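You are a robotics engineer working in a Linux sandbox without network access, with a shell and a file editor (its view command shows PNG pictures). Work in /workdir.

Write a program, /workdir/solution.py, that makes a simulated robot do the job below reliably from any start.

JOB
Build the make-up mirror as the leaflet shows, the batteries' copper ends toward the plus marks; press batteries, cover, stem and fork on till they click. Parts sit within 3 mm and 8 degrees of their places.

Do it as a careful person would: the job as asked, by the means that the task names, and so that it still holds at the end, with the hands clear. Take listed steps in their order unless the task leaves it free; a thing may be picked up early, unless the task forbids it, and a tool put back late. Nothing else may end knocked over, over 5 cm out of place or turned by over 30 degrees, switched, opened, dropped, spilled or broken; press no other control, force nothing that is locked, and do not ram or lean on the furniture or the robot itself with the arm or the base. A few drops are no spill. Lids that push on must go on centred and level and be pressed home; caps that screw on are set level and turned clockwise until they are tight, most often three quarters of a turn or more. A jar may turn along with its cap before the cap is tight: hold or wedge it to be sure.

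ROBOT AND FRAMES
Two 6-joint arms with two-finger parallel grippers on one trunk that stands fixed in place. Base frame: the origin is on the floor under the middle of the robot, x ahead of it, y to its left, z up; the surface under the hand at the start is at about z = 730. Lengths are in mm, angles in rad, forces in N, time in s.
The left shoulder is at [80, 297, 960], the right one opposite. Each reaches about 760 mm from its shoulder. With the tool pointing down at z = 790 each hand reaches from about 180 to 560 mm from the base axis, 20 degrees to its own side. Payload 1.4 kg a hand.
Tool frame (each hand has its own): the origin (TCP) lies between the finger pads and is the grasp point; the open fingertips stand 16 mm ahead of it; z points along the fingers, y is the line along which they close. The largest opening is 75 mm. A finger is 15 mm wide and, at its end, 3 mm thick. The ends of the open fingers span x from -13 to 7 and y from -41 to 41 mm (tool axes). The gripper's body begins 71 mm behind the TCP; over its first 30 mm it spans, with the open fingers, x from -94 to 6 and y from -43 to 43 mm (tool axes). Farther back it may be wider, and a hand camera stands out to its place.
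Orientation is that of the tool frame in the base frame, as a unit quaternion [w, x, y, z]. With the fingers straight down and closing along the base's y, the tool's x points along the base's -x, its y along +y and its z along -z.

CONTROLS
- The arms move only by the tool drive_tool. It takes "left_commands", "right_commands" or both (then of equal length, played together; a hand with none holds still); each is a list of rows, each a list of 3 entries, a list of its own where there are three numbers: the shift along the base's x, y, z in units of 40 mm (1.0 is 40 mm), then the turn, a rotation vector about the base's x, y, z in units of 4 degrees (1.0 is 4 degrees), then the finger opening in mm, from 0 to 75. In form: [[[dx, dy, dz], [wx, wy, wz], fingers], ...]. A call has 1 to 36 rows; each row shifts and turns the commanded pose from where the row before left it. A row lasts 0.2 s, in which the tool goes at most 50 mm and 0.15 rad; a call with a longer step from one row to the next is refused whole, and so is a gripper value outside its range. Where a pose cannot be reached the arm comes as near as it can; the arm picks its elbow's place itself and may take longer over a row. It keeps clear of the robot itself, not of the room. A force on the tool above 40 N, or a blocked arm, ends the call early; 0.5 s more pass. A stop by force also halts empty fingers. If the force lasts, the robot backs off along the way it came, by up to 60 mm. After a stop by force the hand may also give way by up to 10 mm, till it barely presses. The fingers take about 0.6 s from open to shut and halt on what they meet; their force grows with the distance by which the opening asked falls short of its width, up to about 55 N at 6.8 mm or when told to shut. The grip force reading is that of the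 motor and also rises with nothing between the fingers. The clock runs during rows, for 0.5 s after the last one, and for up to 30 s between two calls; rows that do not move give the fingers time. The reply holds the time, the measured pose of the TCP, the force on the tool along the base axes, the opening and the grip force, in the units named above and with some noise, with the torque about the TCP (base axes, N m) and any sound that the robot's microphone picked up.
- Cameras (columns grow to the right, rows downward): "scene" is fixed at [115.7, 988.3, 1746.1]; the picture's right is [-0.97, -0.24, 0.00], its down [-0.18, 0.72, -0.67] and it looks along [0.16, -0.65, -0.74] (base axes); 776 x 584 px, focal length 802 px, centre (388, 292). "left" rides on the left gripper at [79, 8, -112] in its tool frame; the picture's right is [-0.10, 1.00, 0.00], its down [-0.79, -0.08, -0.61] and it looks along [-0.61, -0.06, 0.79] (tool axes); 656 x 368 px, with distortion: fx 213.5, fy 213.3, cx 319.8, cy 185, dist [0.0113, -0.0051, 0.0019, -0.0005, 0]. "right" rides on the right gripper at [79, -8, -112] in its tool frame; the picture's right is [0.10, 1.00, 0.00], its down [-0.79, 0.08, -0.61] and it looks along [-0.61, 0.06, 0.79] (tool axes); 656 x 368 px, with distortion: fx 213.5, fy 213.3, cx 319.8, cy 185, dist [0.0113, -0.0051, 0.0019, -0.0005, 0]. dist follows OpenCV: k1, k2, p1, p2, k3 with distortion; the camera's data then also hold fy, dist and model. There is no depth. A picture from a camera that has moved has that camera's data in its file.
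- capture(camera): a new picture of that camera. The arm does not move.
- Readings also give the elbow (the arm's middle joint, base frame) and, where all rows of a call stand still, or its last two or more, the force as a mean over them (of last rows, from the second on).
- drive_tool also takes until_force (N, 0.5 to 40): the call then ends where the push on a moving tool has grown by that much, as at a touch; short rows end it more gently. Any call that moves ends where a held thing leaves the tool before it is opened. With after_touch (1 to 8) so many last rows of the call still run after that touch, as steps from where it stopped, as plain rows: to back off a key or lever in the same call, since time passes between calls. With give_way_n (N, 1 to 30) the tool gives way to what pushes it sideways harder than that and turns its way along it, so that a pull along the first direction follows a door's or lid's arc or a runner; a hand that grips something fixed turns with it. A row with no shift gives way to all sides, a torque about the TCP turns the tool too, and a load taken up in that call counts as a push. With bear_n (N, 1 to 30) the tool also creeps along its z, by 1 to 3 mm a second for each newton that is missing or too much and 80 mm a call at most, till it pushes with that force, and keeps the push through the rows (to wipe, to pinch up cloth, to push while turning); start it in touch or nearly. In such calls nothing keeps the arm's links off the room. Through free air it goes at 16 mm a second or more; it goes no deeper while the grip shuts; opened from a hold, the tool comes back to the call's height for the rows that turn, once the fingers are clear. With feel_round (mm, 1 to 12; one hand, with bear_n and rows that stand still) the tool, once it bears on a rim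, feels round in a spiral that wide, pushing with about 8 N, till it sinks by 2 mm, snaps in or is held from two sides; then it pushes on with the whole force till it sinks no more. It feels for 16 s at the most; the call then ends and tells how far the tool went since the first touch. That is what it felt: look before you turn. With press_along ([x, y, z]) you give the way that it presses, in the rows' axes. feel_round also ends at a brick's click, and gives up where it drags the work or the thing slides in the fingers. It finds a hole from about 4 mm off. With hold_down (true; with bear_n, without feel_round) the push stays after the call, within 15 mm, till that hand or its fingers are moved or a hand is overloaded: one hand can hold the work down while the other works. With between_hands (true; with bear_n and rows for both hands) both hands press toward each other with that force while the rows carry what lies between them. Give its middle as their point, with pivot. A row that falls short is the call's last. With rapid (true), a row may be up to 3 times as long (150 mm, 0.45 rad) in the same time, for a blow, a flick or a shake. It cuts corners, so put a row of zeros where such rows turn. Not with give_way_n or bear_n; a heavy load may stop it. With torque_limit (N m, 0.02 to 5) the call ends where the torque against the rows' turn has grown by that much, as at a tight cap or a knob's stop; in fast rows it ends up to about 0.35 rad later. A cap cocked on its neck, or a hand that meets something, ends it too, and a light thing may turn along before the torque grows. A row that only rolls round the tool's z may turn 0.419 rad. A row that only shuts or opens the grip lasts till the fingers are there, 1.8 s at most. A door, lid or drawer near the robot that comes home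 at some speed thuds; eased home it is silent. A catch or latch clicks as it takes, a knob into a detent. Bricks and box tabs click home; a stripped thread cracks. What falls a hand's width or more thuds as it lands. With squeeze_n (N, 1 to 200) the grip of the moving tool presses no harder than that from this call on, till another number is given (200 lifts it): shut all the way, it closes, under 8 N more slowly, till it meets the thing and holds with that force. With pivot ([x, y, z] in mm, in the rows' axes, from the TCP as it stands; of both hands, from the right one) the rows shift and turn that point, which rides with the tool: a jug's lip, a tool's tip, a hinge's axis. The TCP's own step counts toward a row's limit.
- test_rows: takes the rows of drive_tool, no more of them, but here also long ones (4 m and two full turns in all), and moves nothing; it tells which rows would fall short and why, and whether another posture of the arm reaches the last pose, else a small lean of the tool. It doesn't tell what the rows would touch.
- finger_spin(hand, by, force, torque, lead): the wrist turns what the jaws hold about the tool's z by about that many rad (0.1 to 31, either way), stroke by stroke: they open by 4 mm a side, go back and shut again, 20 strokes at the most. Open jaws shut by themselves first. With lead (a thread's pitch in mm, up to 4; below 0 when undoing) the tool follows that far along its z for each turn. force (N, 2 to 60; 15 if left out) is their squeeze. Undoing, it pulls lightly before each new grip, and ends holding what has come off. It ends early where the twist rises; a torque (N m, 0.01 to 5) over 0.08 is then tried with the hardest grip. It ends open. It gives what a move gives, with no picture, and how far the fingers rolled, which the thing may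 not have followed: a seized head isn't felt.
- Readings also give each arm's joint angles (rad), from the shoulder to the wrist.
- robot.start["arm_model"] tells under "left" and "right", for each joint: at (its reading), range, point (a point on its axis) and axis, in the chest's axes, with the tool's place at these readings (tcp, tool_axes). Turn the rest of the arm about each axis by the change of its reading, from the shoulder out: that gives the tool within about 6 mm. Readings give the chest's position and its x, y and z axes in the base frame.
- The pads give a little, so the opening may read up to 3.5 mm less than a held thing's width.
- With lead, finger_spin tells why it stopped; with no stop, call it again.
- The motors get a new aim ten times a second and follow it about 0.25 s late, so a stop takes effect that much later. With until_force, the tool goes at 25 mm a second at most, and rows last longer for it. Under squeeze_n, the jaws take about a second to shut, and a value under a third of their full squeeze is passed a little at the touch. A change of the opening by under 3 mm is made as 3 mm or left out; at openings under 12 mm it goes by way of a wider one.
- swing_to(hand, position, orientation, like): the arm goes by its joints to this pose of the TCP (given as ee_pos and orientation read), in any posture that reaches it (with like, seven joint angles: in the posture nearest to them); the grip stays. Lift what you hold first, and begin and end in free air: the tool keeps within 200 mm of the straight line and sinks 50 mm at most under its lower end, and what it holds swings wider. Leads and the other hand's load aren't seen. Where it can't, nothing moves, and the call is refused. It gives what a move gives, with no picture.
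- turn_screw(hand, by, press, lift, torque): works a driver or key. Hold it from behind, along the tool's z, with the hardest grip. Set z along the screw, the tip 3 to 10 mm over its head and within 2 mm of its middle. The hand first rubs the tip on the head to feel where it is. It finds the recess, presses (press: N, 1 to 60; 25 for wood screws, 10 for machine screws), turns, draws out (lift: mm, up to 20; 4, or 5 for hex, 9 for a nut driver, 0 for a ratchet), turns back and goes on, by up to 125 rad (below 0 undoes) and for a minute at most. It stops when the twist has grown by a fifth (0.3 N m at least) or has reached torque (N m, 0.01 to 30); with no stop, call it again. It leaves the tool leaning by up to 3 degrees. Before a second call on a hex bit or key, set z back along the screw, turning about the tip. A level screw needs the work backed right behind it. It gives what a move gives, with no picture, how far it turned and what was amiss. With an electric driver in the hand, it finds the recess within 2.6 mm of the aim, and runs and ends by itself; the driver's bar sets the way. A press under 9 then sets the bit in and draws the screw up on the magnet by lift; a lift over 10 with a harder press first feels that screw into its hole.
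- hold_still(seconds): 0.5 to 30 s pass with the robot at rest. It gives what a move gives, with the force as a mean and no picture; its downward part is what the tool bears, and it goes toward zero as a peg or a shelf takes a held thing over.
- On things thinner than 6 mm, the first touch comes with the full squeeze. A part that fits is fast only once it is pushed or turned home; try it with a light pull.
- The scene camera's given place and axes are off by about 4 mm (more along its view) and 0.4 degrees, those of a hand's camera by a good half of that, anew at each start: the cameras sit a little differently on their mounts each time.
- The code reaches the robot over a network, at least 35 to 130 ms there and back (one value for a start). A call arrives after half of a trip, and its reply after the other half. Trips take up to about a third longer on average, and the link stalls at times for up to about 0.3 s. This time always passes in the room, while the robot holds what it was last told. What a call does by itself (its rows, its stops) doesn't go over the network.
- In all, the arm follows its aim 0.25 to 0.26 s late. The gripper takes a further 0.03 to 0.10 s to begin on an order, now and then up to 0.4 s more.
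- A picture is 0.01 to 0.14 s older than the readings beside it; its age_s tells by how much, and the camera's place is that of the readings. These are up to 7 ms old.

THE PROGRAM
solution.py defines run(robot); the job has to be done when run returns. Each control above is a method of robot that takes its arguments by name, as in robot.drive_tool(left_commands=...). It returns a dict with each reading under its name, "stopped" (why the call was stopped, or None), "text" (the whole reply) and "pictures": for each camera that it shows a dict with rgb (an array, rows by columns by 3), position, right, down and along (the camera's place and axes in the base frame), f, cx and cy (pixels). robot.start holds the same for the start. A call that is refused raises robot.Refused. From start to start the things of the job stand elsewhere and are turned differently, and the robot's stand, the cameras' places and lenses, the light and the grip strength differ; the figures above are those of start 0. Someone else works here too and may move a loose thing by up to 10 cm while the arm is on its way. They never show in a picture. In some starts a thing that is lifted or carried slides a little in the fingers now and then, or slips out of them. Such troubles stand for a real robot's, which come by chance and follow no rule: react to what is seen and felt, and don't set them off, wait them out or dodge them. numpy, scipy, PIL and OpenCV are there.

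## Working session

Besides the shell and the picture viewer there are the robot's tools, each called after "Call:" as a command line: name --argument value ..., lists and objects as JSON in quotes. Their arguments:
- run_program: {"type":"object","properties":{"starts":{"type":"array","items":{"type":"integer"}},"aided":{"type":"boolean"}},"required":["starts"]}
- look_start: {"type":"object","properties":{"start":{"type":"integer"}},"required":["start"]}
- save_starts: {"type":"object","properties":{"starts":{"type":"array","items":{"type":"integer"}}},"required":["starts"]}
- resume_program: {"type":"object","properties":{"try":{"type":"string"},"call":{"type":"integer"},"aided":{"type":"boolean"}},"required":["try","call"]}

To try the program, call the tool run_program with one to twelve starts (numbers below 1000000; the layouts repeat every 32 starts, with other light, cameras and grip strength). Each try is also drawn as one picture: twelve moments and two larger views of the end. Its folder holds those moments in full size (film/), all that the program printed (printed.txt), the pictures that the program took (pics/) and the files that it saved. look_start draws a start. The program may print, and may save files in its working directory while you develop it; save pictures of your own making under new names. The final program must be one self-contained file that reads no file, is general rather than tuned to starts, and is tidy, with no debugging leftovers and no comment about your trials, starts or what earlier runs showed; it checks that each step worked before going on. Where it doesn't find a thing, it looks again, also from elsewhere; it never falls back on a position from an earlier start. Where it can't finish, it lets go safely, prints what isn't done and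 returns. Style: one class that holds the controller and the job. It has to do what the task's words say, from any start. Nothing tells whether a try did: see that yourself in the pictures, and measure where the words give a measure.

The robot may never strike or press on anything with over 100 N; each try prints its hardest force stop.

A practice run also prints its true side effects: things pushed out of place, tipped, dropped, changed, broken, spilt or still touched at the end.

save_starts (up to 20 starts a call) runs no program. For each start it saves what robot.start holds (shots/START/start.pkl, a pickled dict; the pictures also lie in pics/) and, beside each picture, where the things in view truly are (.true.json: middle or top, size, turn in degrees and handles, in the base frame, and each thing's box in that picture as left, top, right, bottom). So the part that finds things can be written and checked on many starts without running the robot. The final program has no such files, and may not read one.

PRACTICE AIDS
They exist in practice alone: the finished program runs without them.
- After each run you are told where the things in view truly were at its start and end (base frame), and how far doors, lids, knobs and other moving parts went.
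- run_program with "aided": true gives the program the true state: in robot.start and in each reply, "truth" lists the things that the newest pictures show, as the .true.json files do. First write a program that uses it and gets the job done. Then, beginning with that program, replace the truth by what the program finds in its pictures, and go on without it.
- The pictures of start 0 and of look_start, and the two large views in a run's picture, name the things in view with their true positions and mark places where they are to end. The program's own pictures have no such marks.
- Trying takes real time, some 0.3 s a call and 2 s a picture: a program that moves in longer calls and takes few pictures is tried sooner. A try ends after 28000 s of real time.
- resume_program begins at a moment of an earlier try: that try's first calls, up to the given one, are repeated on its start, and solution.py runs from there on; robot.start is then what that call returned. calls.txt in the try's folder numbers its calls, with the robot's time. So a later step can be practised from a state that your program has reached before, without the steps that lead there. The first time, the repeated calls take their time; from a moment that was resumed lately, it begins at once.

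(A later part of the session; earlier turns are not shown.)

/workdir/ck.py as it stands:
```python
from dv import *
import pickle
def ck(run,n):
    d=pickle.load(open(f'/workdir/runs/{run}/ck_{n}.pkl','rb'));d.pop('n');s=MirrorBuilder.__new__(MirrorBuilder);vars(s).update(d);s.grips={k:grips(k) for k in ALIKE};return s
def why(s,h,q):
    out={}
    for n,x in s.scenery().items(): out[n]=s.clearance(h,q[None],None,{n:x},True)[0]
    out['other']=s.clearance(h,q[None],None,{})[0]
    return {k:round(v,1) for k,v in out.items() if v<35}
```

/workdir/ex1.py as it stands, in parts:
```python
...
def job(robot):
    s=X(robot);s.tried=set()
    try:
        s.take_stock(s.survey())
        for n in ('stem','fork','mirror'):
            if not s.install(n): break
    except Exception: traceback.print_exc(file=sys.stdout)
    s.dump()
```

Call:
run_program --starts '[32,35,36,37]' --aided true

```text
start 32: the program ran to its end; ended at 186 s after 91 calls; force stops 0; side effects: none; picture: runs/028_start32/film.png
truly, at the start (base frame, mm): earring dish middle [373.0, -172.0, 752.0], turned 54.0 degrees; round mirror middle [502.0, -108.0, 799.0], turned -86.0 degrees; battery middle [230.0, 201.0, 737.0], turned -80.0 degrees; battery middle [381.0, 280.0, 747.0], turned 146.0 degrees; battery cover middle [557.0, 287.0, 749.0], turned 114.0 degrees; mirror stem middle [275.0, -112.0, 750.0], turned 122.0 degrees; mirror fork middle [483.0, 424.0, 749.0], turned 74.0 degrees; mirror base middle [422.0, 112.0, 758.0], turned -86.0 degrees; blue work board middle [402.0, 111.0, 766.0], turned -86.0 degrees
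truly, at the end (base frame, mm): earring dish middle [373.0, -172.0, 752.0], turned 54.0 degrees; round mirror middle [502.0, -108.0, 799.0], turned -86.0 degrees; battery middle [359.0, 118.0, 747.0], turned -84.0 degrees; battery middle [381.0, 280.0, 747.0], turned 146.0 degrees; battery cover middle [557.0, 287.0, 749.0], turned 114.0 degrees; mirror stem middle [275.0, -112.0, 750.0], turned 122.0 degrees; mirror fork middle [483.0, 424.0, 749.0], turned 74.0 degrees
  37 plan first  l w14 tilt 0 0 cost 2.2 seat
  39 TROUBLE the first battery is not where it was
  43 upset base [-1.2  1.5  0.   0.   0.  -0.1] 0.55
  45 spot first battery True [216.3 149.1 739.4]
  45 plan first  l w14 tilt 8 0 cost 1.0 seat
   53 TEXT ['stopped in row 5 (left hand): the held thing left the tool; the commanded pose is now the measured one'] stopped in row 5 (left hand): the held thing left the tool; the commanded pose is now the measured one
  53 TROUBLE the left arm was held up
  53 TROUBLE the first battery slipped out of the fingers
  59 spot first battery True [214. 147. 738.]
  59 plan first  l w14 tilt 23 23 cost 1.8 seat
   68 TEXT ['stopped in row 5 (left hand): the held thing left the tool; the commanded pose is now the measured one'] stopped in row 5 (left hand): the held thing left the tool; the commanded pose is now the measured one
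  68 TROUBLE the left arm was held up
  68 TROUBLE the first battery slipped out of the fingers
  74 spot first battery True [278.3 112.7 748.8]
  74 plan first  l w14 tilt 0 0 cost 0.7 seat
   84 TEXT ['stopped in row 5 (left hand): the held thing left the tool; the commanded pose is now the measured one'] stopped in row 5 (left hand): the held thing left the tool; the commanded pose is now the measured one
  84 TROUBLE the left arm was held up
  84 TROUBLE the first battery slipped out of the fingers
  90 spot first battery True [357.7 118.4 748.7]
  90 TROUBLE the first battery cannot be moved by either hand
Giving up: the first battery is not where it was; the left arm was held up; the first battery slipped out of the fingers; the first battery cannot be moved by either hand.
Not fitted: first battery, second battery, cover, dish, stem, fork, mirror.
real 254 s

start 35: the program ran to its end; ended at 222 s after 122 calls; force stops 0; side effects: mirror dish is still touched; picture: runs/028_start35/film.png
truly, at the start (base frame, mm): earring dish middle [281.0, -259.0, 752.0], turned -34.0 degrees; round mirror middle [502.0, -166.0, 799.0], turned -84.0 degrees; battery middle [502.0, 151.0, 747.0], turned 95.0 degrees; battery middle [302.0, 363.0, 747.0], turned -108.0 degrees; battery cover middle [260.0, 94.0, 752.0], turned -179.0 degrees; mirror stem middle [247.0, -143.0, 749.0], turned -137.0 degrees; mirror fork middle [479.0, 261.0, 751.0], turned 139.0 degrees; mirror base middle [412.0, 51.0, 758.0], turned -84.0 degrees; blue work board middle [392.0, 48.0, 766.0], turned -84.0 degrees
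truly, at the end (base frame, mm): earring dish middle [419.0, -13.0, 791.0], turned 77.0 degrees; round mirror middle [502.0, -166.0, 799.0], turned -84.0 degrees; battery cover middle [405.0, 114.0, 774.0], turned 96.0 degrees; mirror stem middle [247.0, -143.0, 749.0], turned -137.0 degrees; mirror fork middle [479.0, 261.0, 751.0], turned 139.0 degrees; mirror base middle [412.0, 51.0, 758.0], turned -84.0 degrees; blue work board middle [392.0, 48.0, 766.0], turned -84.0 degrees; make-up mirror leaflet middle [750.0, 100.0, 863.0], turned -69.0 degrees
 ~~~~~~~~~~~~^^^^^^
  File "/workdir/dev.py", line 36, in install
    super().install(name);s.say(name,'DONE',s.off(name) if name in('dish','mirror') else '','t=%.0f'%s.reply['time_s'])
    ~~~~~~~~~~~~~~~^^^^^^
  File "/workdir/main.py", line 1772, in install
    self.advance(name)
    ~~~~~~~~~~~~^^^^^^
  File "/workdir/dev.py", line 32, in advance
    try: return super().advance(name)
                ~~~~~~~~~~~~~~~^^^^^^
  File "/workdir/main.py", line 1763, in advance
    self.seat(name, move.goal)
    ~~~~~~~~~^^^^^^^^^^^^^^^^^
  File "/workdir/main.py", line 1705, in seat
    if not self.insert(name, goal):
           ~~~~~~~~~~~^^^^^^^^^^^^
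  File "/workdir/main.py", line 1649, in insert
    views.append(self.look(hand, *support, name))
                 ~~~~~~~~~^^^^^^^^^^^^^^^^^^^^^^
  File "/workdir/main.py", line 1221, in look
    self.absorb(view, *names)
    ~~~~~~~~~~~^^^^^^^^^^^^^^
  File "/workdir/dev.py", line 77, in absorb
    super().absorb(v,*names);v.names=names;v.after={n:(t.kind,s.where(n)) for n,t in s.things.items()};v.cam=v.camera.copy();v.scr=[(n,T,g) for n,_,T,g in v.screens]
    ~~~~~~~~~~~~~~^^^^^^^^^^
  File "/workdir/main.py", line 1216, in absorb
    view.shows = {name: self.learn(view, name) for name in dict.fromkeys(('board', 'base', *names))
                        ~~~~~~~~~~^^^^^^^^^^^^
  File "/workdir/dev.py", line 62, in learn
    T=s.where(name);r=super().learn(v,name)
                      ~~~~~~~~~~~~~^^^^^^^^
  File "/workdir/main.py", line 1179, in learn
    fit, upset = register(terms, cover, self.random), 0
                 ~~~~~~~~^^^^^^^^^^^^^^^^^^^^^^^^^^^
  File "/workdir/main.py", line 625, in register
    D = D @ twist(search(gather(terms, D, round(reach), 1.0), prior, untwist(D), random))
                  ~~~~~~^^^^^^^^^^^^^^^^^^^^^^^^^^^^^^^^^^^^^^^^^^^^^^^^^^^^^^^^^^^^^^^^
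  File "/workdir/main.py", line 585, in search
    root = np.linalg.cholesky(np.linalg.inv(3 * moved / (spread * reach) ** 2 + prior * (0.4 / spread)))
    r = gufunc(a, signature=signature)
    raise LinAlgError("Matrix is not positive definite")
numpy.linalg.LinAlgError: Matrix is not positive definite
real 374 s

start 36: the program ran to its end; ended at 390 s after 204 calls; force stops 0; side effects: mirror fork is still touched; picture: runs/028_start36/film.png
truly, at the start (base frame, mm): earring dish middle [427.0, -185.0, 752.0], turned -70.0 degrees; round mirror middle [560.0, -115.0, 799.0], turned -87.0 degrees; battery middle [323.0, 345.0, 747.0], turned -179.0 degrees; battery middle [336.0, 183.0, 747.0], turned -20.0 degrees; battery cover middle [466.0, 365.0, 752.0], turned -179.0 degrees; mirror stem middle [514.0, -111.0, 754.0], turned -19.0 degrees; mirror fork middle [591.0, 392.0, 751.0], turned -58.0 degrees; mirror base middle [485.0, 107.0, 758.0], turned -87.0 degrees; blue work board middle [465.0, 106.0, 766.0], turned -87.0 degrees
truly, at the end (base frame, mm): earring dish middle [488.0, 42.0, 774.0], turned -9.0 degrees; round mirror middle [560.0, -115.0, 799.0], turned -87.0 degrees; battery cover middle [482.0, 171.0, 774.0], turned 93.0 degrees; mirror stem middle [485.0, 107.0, 812.0], turned -86.0 degrees; mirror fork middle [483.0, 106.0, 922.0], turned -88.0 degrees; mirror base middle [485.0, 107.0, 758.0], turned -87.0 degrees; blue work board middle [465.0, 106.0, 766.0], turned -87.0 degrees; make-up mirror leaflet middle [823.0, 106.0, 863.0], turned -84.0 degrees
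 ~~~~~~~~~~~~^^^^^^
  File "/workdir/dev.py", line 36, in install
    super().install(name);s.say(name,'DONE',s.off(name) if name in('dish','mirror') else '','t=%.0f'%s.reply['time_s'])
    ~~~~~~~~~~~~~~~^^^^^^
  File "/workdir/main.py", line 1772, in install
    self.advance(name)
    ~~~~~~~~~~~~^^^^^^
  File "/workdir/dev.py", line 32, in advance
    try: return super().advance(name)
                ~~~~~~~~~~~~~~~^^^^^^
  File "/workdir/main.py", line 1763, in advance
    self.seat(name, move.goal)
    ~~~~~~~~~^^^^^^^^^^^^^^^^^
  File "/workdir/main.py", line 1705, in seat
    if not self.insert(name, goal):
           ~~~~~~~~~~~^^^^^^^^^^^^
  File "/workdir/main.py", line 1649, in insert
    views.append(self.look(hand, *support, name))
                 ~~~~~~~~~^^^^^^^^^^^^^^^^^^^^^^
  File "/workdir/main.py", line 1221, in look
    self.absorb(view, *names)
    ~~~~~~~~~~~^^^^^^^^^^^^^^
  File "/workdir/dev.py", line 77, in absorb
    super().absorb(v,*names);v.names=names;v.after={n:(t.kind,s.where(n)) for n,t in s.things.items()};v.cam=v.camera.copy();v.scr=[(n,T,g) for n,_,T,g in v.screens]
    ~~~~~~~~~~~~~~^^^^^^^^^^
  File "/workdir/main.py", line 1216, in absorb
    view.shows = {name: self.learn(view, name) for name in dict.fromkeys(('board', 'base', *names))
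                        ~~~~~~~~~~^^^^^^^^^^^^
  File "/workdir/dev.py", line 62, in learn
    T=s.where(name);r=super().learn(v,name)
                      ~~~~~~~~~~~~~^^^^^^^^
  File "/workdir/main.py", line 1179, in learn
    fit, upset = register(terms, cover, self.random), 0
                 ~~~~~~~~^^^^^^^^^^^^^^^^^^^^^^^^^^^
  File "/workdir/main.py", line 625, in register
    D = D @ twist(search(gather(terms, D, round(reach), 1.0), prior, untwist(D), random))
                  ~~~~~~^^^^^^^^^^^^^^^^^^^^^^^^^^^^^^^^^^^^^^^^^^^^^^^^^^^^^^^^^^^^^^^^
  File "/workdir/main.py", line 585, in search
    root = np.linalg.cholesky(np.linalg.inv(3 * moved / (spread * reach) ** 2 + prior * (0.4 / spread)))
    r = gufunc(a, signature=signature)
    raise LinAlgError("Matrix is not positive definite")
numpy.linalg.LinAlgError: Matrix is not positive definite
real 686 s

start 37: the program ran to its end; ended at 590 s after 336 calls; force stops 0; side effects: none; picture: runs/028_start37/film.png
truly, at the start (base frame, mm): earring dish middle [390.0, -326.0, 752.0], turned 154.0 degrees; round mirror middle [564.0, -251.0, 799.0], turned -87.0 degrees; battery middle [511.0, 131.0, 747.0], turned -168.0 degrees; battery middle [587.0, 32.0, 747.0], turned -66.0 degrees; battery cover middle [347.0, 9.0, 752.0], turned 113.0 degrees; mirror stem middle [352.0, -177.0, 754.0], turned 7.0 degrees; mirror fork middle [543.0, 244.0, 750.0], turned 99.0 degrees; blue work board middle [469.0, -30.0, 766.0], turned -87.0 degrees; mirror base middle [489.0, -29.0, 758.0], turned -87.0 degrees
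truly, at the end (base frame, mm): earring dish middle [492.0, -93.0, 774.0], turned 163.0 degrees; round mirror middle [490.0, -29.0, 934.0], turned -88.0 degrees; battery cover middle [487.0, 35.0, 774.0], turned 92.0 degrees; mirror stem middle [490.0, -29.0, 812.0], turned -88.0 degrees; mirror fork middle [490.0, -29.0, 896.0], turned 93.0 degrees; mirror base middle [490.0, -29.0, 758.0], turned -88.0 degrees; blue work board middle [470.0, -30.0, 766.0], turned -87.0 degrees; make-up mirror leaflet middle [814.0, -113.0, 863.0], turned -78.0 degrees
orkdir/dev.py", line 36, in install
    super().install(name);s.say(name,'DONE',s.off(name) if name in('dish','mirror') else '','t=%.0f'%s.reply['time_s'])
    ~~~~~~~~~~~~~~~^^^^^^
  File "/workdir/main.py", line 1772, in install
    self.advance(name)
    ~~~~~~~~~~~~^^^^^^
  File "/workdir/dev.py", line 32, in advance
    try: return super().advance(name)
                ~~~~~~~~~~~~~~~^^^^^^
  File "/workdir/main.py", line 1754, in advance
    return self.finish(name)
           ~~~~~~~~~~~^^^^^^
  File "/workdir/main.py", line 1729, in finish
    if not self.inspect(name, *self.support(name)):
           ~~~~~~~~~~~~^^^^^^^^^^^^^^^^^^^^^^^^^^^
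  File "/workdir/main.py", line 1322, in inspect
    views.append(self.look(hand, *others, name))
                 ~~~~~~~~~^^^^^^^^^^^^^^^^^^^^^
  File "/workdir/main.py", line 1221, in look
    self.absorb(view, *names)
    ~~~~~~~~~~~^^^^^^^^^^^^^^
  File "/workdir/dev.py", line 77, in absorb
    super().absorb(v,*names);v.names=names;v.after={n:(t.kind,s.where(n)) for n,t in s.things.items()};v.cam=v.camera.copy();v.scr=[(n,T,g) for n,_,T,g in v.screens]
    ~~~~~~~~~~~~~~^^^^^^^^^^
  File "/workdir/main.py", line 1216, in absorb
    view.shows = {name: self.learn(view, name) for name in dict.fromkeys(('board', 'base', *names))
                        ~~~~~~~~~~^^^^^^^^^^^^
  File "/workdir/dev.py", line 62, in learn
    T=s.where(name);r=super().learn(v,name)
                      ~~~~~~~~~~~~~^^^^^^^^
  File "/workdir/main.py", line 1179, in learn
    fit, upset = register(terms, cover, self.random), 0
                 ~~~~~~~~^^^^^^^^^^^^^^^^^^^^^^^^^^^
  File "/workdir/main.py", line 625, in register
    D = D @ twist(search(gather(terms, D, round(reach), 1.0), prior, untwist(D), random))
                  ~~~~~~^^^^^^^^^^^^^^^^^^^^^^^^^^^^^^^^^^^^^^^^^^^^^^^^^^^^^^^^^^^^^^^^
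  File "/workdir/main.py", line 585, in search
    root = np.linalg.cholesky(np.linalg.inv(3 * moved / (spread * reach) ** 2 + prior * (0.4 / spread)))
    r = gufunc(a, signature=signature)
    raise LinAlgError("Matrix is not positive definite")
numpy.linalg.LinAlgError: Matrix is not positive definite
real 1253 s
```

```bash
cd /workdir; sed -i "s/traceback.print_exc(file=sys.stdout)/print('CRASH',repr(sys.exc_info()[1]),[(f.name,f.lineno) for f in traceback.extract_tb(sys.exc_info()[2]) if 'main' in f.filename][-5:])/" dev.py; for s in 35 36 37; do echo == $s; sed '/Traceback/,$d' runs/028_start$s/printed.txt | cut -c1-200; done; python - <<'E'
from ck import *
import re
for r in ('028_start35','028_start37'):
  for n in sorted(int(re.findall(r'ck_(\d+)',f)[0]) for f in glob.glob(f'runs/{r}/ck_*'))[-3:]:
    s=ck(r,n);print(n,np.abs(s.doubt-s.doubt.T).max())
E
```

```text
== 35
  37 plan first  l w14 tilt 1 0 cost 1.0 seat
  47 upset base [-1.5  0.4  0.   0.   0.   0.1] 0.48
  56 peck True t0(0.4 -0.5 15.9) (-0.3 0.6 6.9) j(-0.6 0.8 6.2) (0.2 0.3 6.5) j(-0.1 0.5 6.0)
  59 press True 2 10N[ 0.   0.3 -4.6]
  62 first battery DONE  t=128
  62 plan second l w14 tilt 10 0 cost 1.6 seat
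  79 peck True t2(-0.3 -0.3 15.2) (0.2 0.4 5.3) (0.4 0.5 5.1)
  83 press True 3 14N[-0.4 -0.4 -6.7]
  86 second battery DONE  t=161
  86 plan cover l w55 tilt 0 0 cost 0.2 seat
  102 peck True t1(-0.4 0.2 20.0) (0.1 -0.8 5.4) (0.2 -0.3 1.3)
  106 press True 3 15N[-0.3 -1.6 -1.5]
  109 cover DONE  t=196
  109 plan dish r w57 tilt 0 0 cost 0.2 seat
  111 upset base [ 1.   0.8  0.   0.   0.  -1.1] 0.56
  120 upset base [-2.  -1.7  0.   0.   0.   0.4] 0.76
== 36
  27 upset base [-0.4  1.6  0.   0.   0.  -0.2] 0.57
  37 plan first  l w14 tilt 1 0 cost 0.8 seat
  39 upset base [-0.1  1.2  0.   0.   0.  -0.4] 0.56
  54 peck True t2(-0.6 -0.0 16.6) (0.0 0.3 6.0) (-0.3 0.6 5.0)
  57 press True 2 10N[-0.4 -1.7 -6.1]
  60 first battery DONE  t=112
  60 plan second l w14 tilt 11 0 cost 1.2 seat
  75 peck True t0(0.2 -0.5 16.5) (-0.7 0.2 6.5) (-0.5 0.5 5.4)
  78 press True 2 11N[ 0.1  0.2 -6.2]
  81 second battery DONE  t=144
  81 plan cover l w55 tilt 0 0 cost 0.3 seat
  89 upset cover [ 2.   0.3  2.3  0.2  0.4 -0. ] 0.73
  97 peck True t1(0.3 0.3 19.7) (0.3 0.2 6.8) (1.0 -0.3 1.0)
  101 press True 3 15N[ 0.8  0.8 -2.3]
  104 cover DONE  t=179
  104 plan dish r w57 tilt 19 20 cost 0.4 seat
  122 peck True t2(0.8 -0.8 11.5) (0.5 1.0 1.0) (0.5 1.0 1.0)
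  131 dish DONE [ 0.8  0.6  0.9 -0.3 -0.3 -0.4] t=234
  131 plan stem r w18 tilt 26 21 cost 6.1 spot
  140 upset base [-2.   2.6  0.   0.   0.  -2.2] 0.35
  140 plan stem r w18 tilt False 19 cost 4.1 spot
  147 plan stem l w18 tilt 34 60 cost 2.9 seat
  152 upset base [1.5 0.2 0.  0.  0.  0.3] 0.68
  156 upset base [1.3 0.6 0.  0.  0.  0.2] 0.59
  158 upset base [-1.6 -2.   0.   0.   0.  -0.2] 0.94
  167 peck True t1(-0.7 0.5 20.9) (0.3 1.3 13.7) j(0.5 -0.3 5.6) (-1.1 0.7 1.9)
  173 press True 5 22N[ 1.3 -2.3 -2.3]
  176 stem DONE  t=332
  176 plan fork l w10 tilt 41 40 cost 4.4 spot
  185 plan fork l w10 tilt False 40 cost 3.3 spot
  192 upset base [2.4 1.6 0.  0.  0.  0.5] 0.52
  192 plan fork l w10 tilt 9 10 cost 1.2 seat
  202 upset base [-2.9 -0.4  0.   0.   0.  -0.4] 0.73
== 37
  37 upset base [-0.5 -0.9  0.   0.   0.   0.1] 0.55
  37 plan first  l w14 tilt 24 24 cost 2.8 seat
  39 upset base [1.5 1.2 0.  0.  0.  0. ] 0.47
  57 peck False t2(-1.1 0.0 16.9) (-1.8 -0.7 10.1) j(-2.1 -0.7 10.2) j(-1.6 -1.1 10.0)
  67 peck True t2(-0.6 -0.4 16.3) (-0.4 0.5 7.6) j(-0.7 -0.0 6.6) (0.4 -0.2 6.4) j(-1.4 0.8 5.3)
  70 press True 2 11N[-1.6  0.6 -4. ]
  73 first battery DONE  t=134
  73 plan second l w14 tilt 9 1 cost 4.4 spot
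  81 plan second l w14 tilt False 0 cost 3.0 spot
  88 plan second l w14 tilt 0 10 cost 1.3 seat
  101 upset base [-1.6  0.3  0.   0.   0.   0.1] 0.58
  107 peck True t3(-0.1 -0.5 17.8) (1.9 0.3 5.8) (1.7 -0.1 4.9)
  111 press True 3 15N[-0.4 -0.3 -5.7]
  114 second battery DONE  t=202
  114 plan cover l w55 tilt 16 15 cost 0.5 seat
  132 peck False t2(0.6 0.6 17.6) (0.9 2.2 15.6) j(1.0 2.3 15.4)
  141 peck False t2(-0.8 0.3 22.5) (1.4 3.0 16.1) j(1.5 2.5 16.1)
  147 peck True t1(-0.2 1.0 18.5) (-0.2 1.2 7.2) (-0.5 0.3 2.3)
  152 press True 4 21N[ 0.5  0.9 -0.4]
  155 cover DONE  t=258
  155 plan dish r w57 tilt 9 10 cost 0.2 seat
  157 upset base [ 0.1  1.7  0.   0.   0.  -0.2] 0.58
  171 peck True t0(-0.2 0.3 11.1) (0.3 -1.1 0.7) (-0.2 -1.3 0.8)
  179 dish DONE [ 0.6 -0.6  0.5 -0.   0.   0.2] t=299
  179 plan stem r w18 tilt 44 50 cost 2.7 seat
  182 plan stem r w18 tilt 41 50 cost 2.6 seat
  201 peck True t1(0.4 0.0 19.6) (-0.3 -0.0 6.2) (-1.2 0.0 1.7)
  206 press True 4 19N[-0.   1.  -0.2]
  209 stem DONE  t=351
  209 plan fork l w10 tilt 5 10 cost 6.2 spot
  218 upset base [ 0.1  0.1  0.   0.   0.  -1.1] 0.67
  218 plan fork l w10 tilt False 10 cost 6.3 spot
  225 plan fork l w10 tilt 1 90 cost 4.9 seat
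  240 upset fork [ 0.2  1.7 -0.2  6.4 -0.1  0.3] 0.49
  244 peck True t1(0.1 -0.7 20.7) (0.2 0.6 6.0) (0.1 -1.2 3.7)
  252 upset fork [-0.7  1.8  0.6  0.1  0.3  0.1] 0.48
  259 press True 3 15N[-1.6  0.3 -1.2]
  261 fork DONE  t=451
  261 plan mirror r w14 tilt 40 40 cost 2.1 seat
  283 peck False t2(-0.6 -0.0 31.3) (0.6 -0.5 22.0) j(0.2 -0.5 21.9) j(-0.7 -1.4 21.8)
  294 peck False t4(0.7 1.2 28.6) (0.8 1.3 21.7) j(-0.2 1.0 21.6) j(-1.3 0.5 21.7)
  301 peck False t0(0.4 0.5 27.1) (0.4 0.2 22.6) j(-0.3 1.0 22.6) j(-0.4 0.7 22.5)
  309 peck False t0(-2.4 -1.0 28.7) (0.2 -2.4 20.6) j(0.5 -2.1 20.4) j(0.0 -2.1 20.0)
  316 peck False t0(1.3 0.6 29.4) (2.1 -1.4 20.6) j(1.7 -1.5 20.6) j(1.3 -1.4 20.2)
  325 peck True t2(-2.4 -3.0 26.8) (-2.0 -2.3 19.8) j(-0.4 -1.2 18.7) j(-2.1 -1.2 8.3) (-1.1 -1.7 2.5)
  334 upset mirror [ 2.1  0.8 -3.7 -1.   1.1  0.2] 0.41
  334 TROUBLE the mirror is not home
94 2.017830347256222e-14
109 2.015054789694659e-14
117 2.0317081350640365e-14
270 2.892130979148533e-14
329 2.9254376698872875e-14
334 2.919886554764162e-14
```

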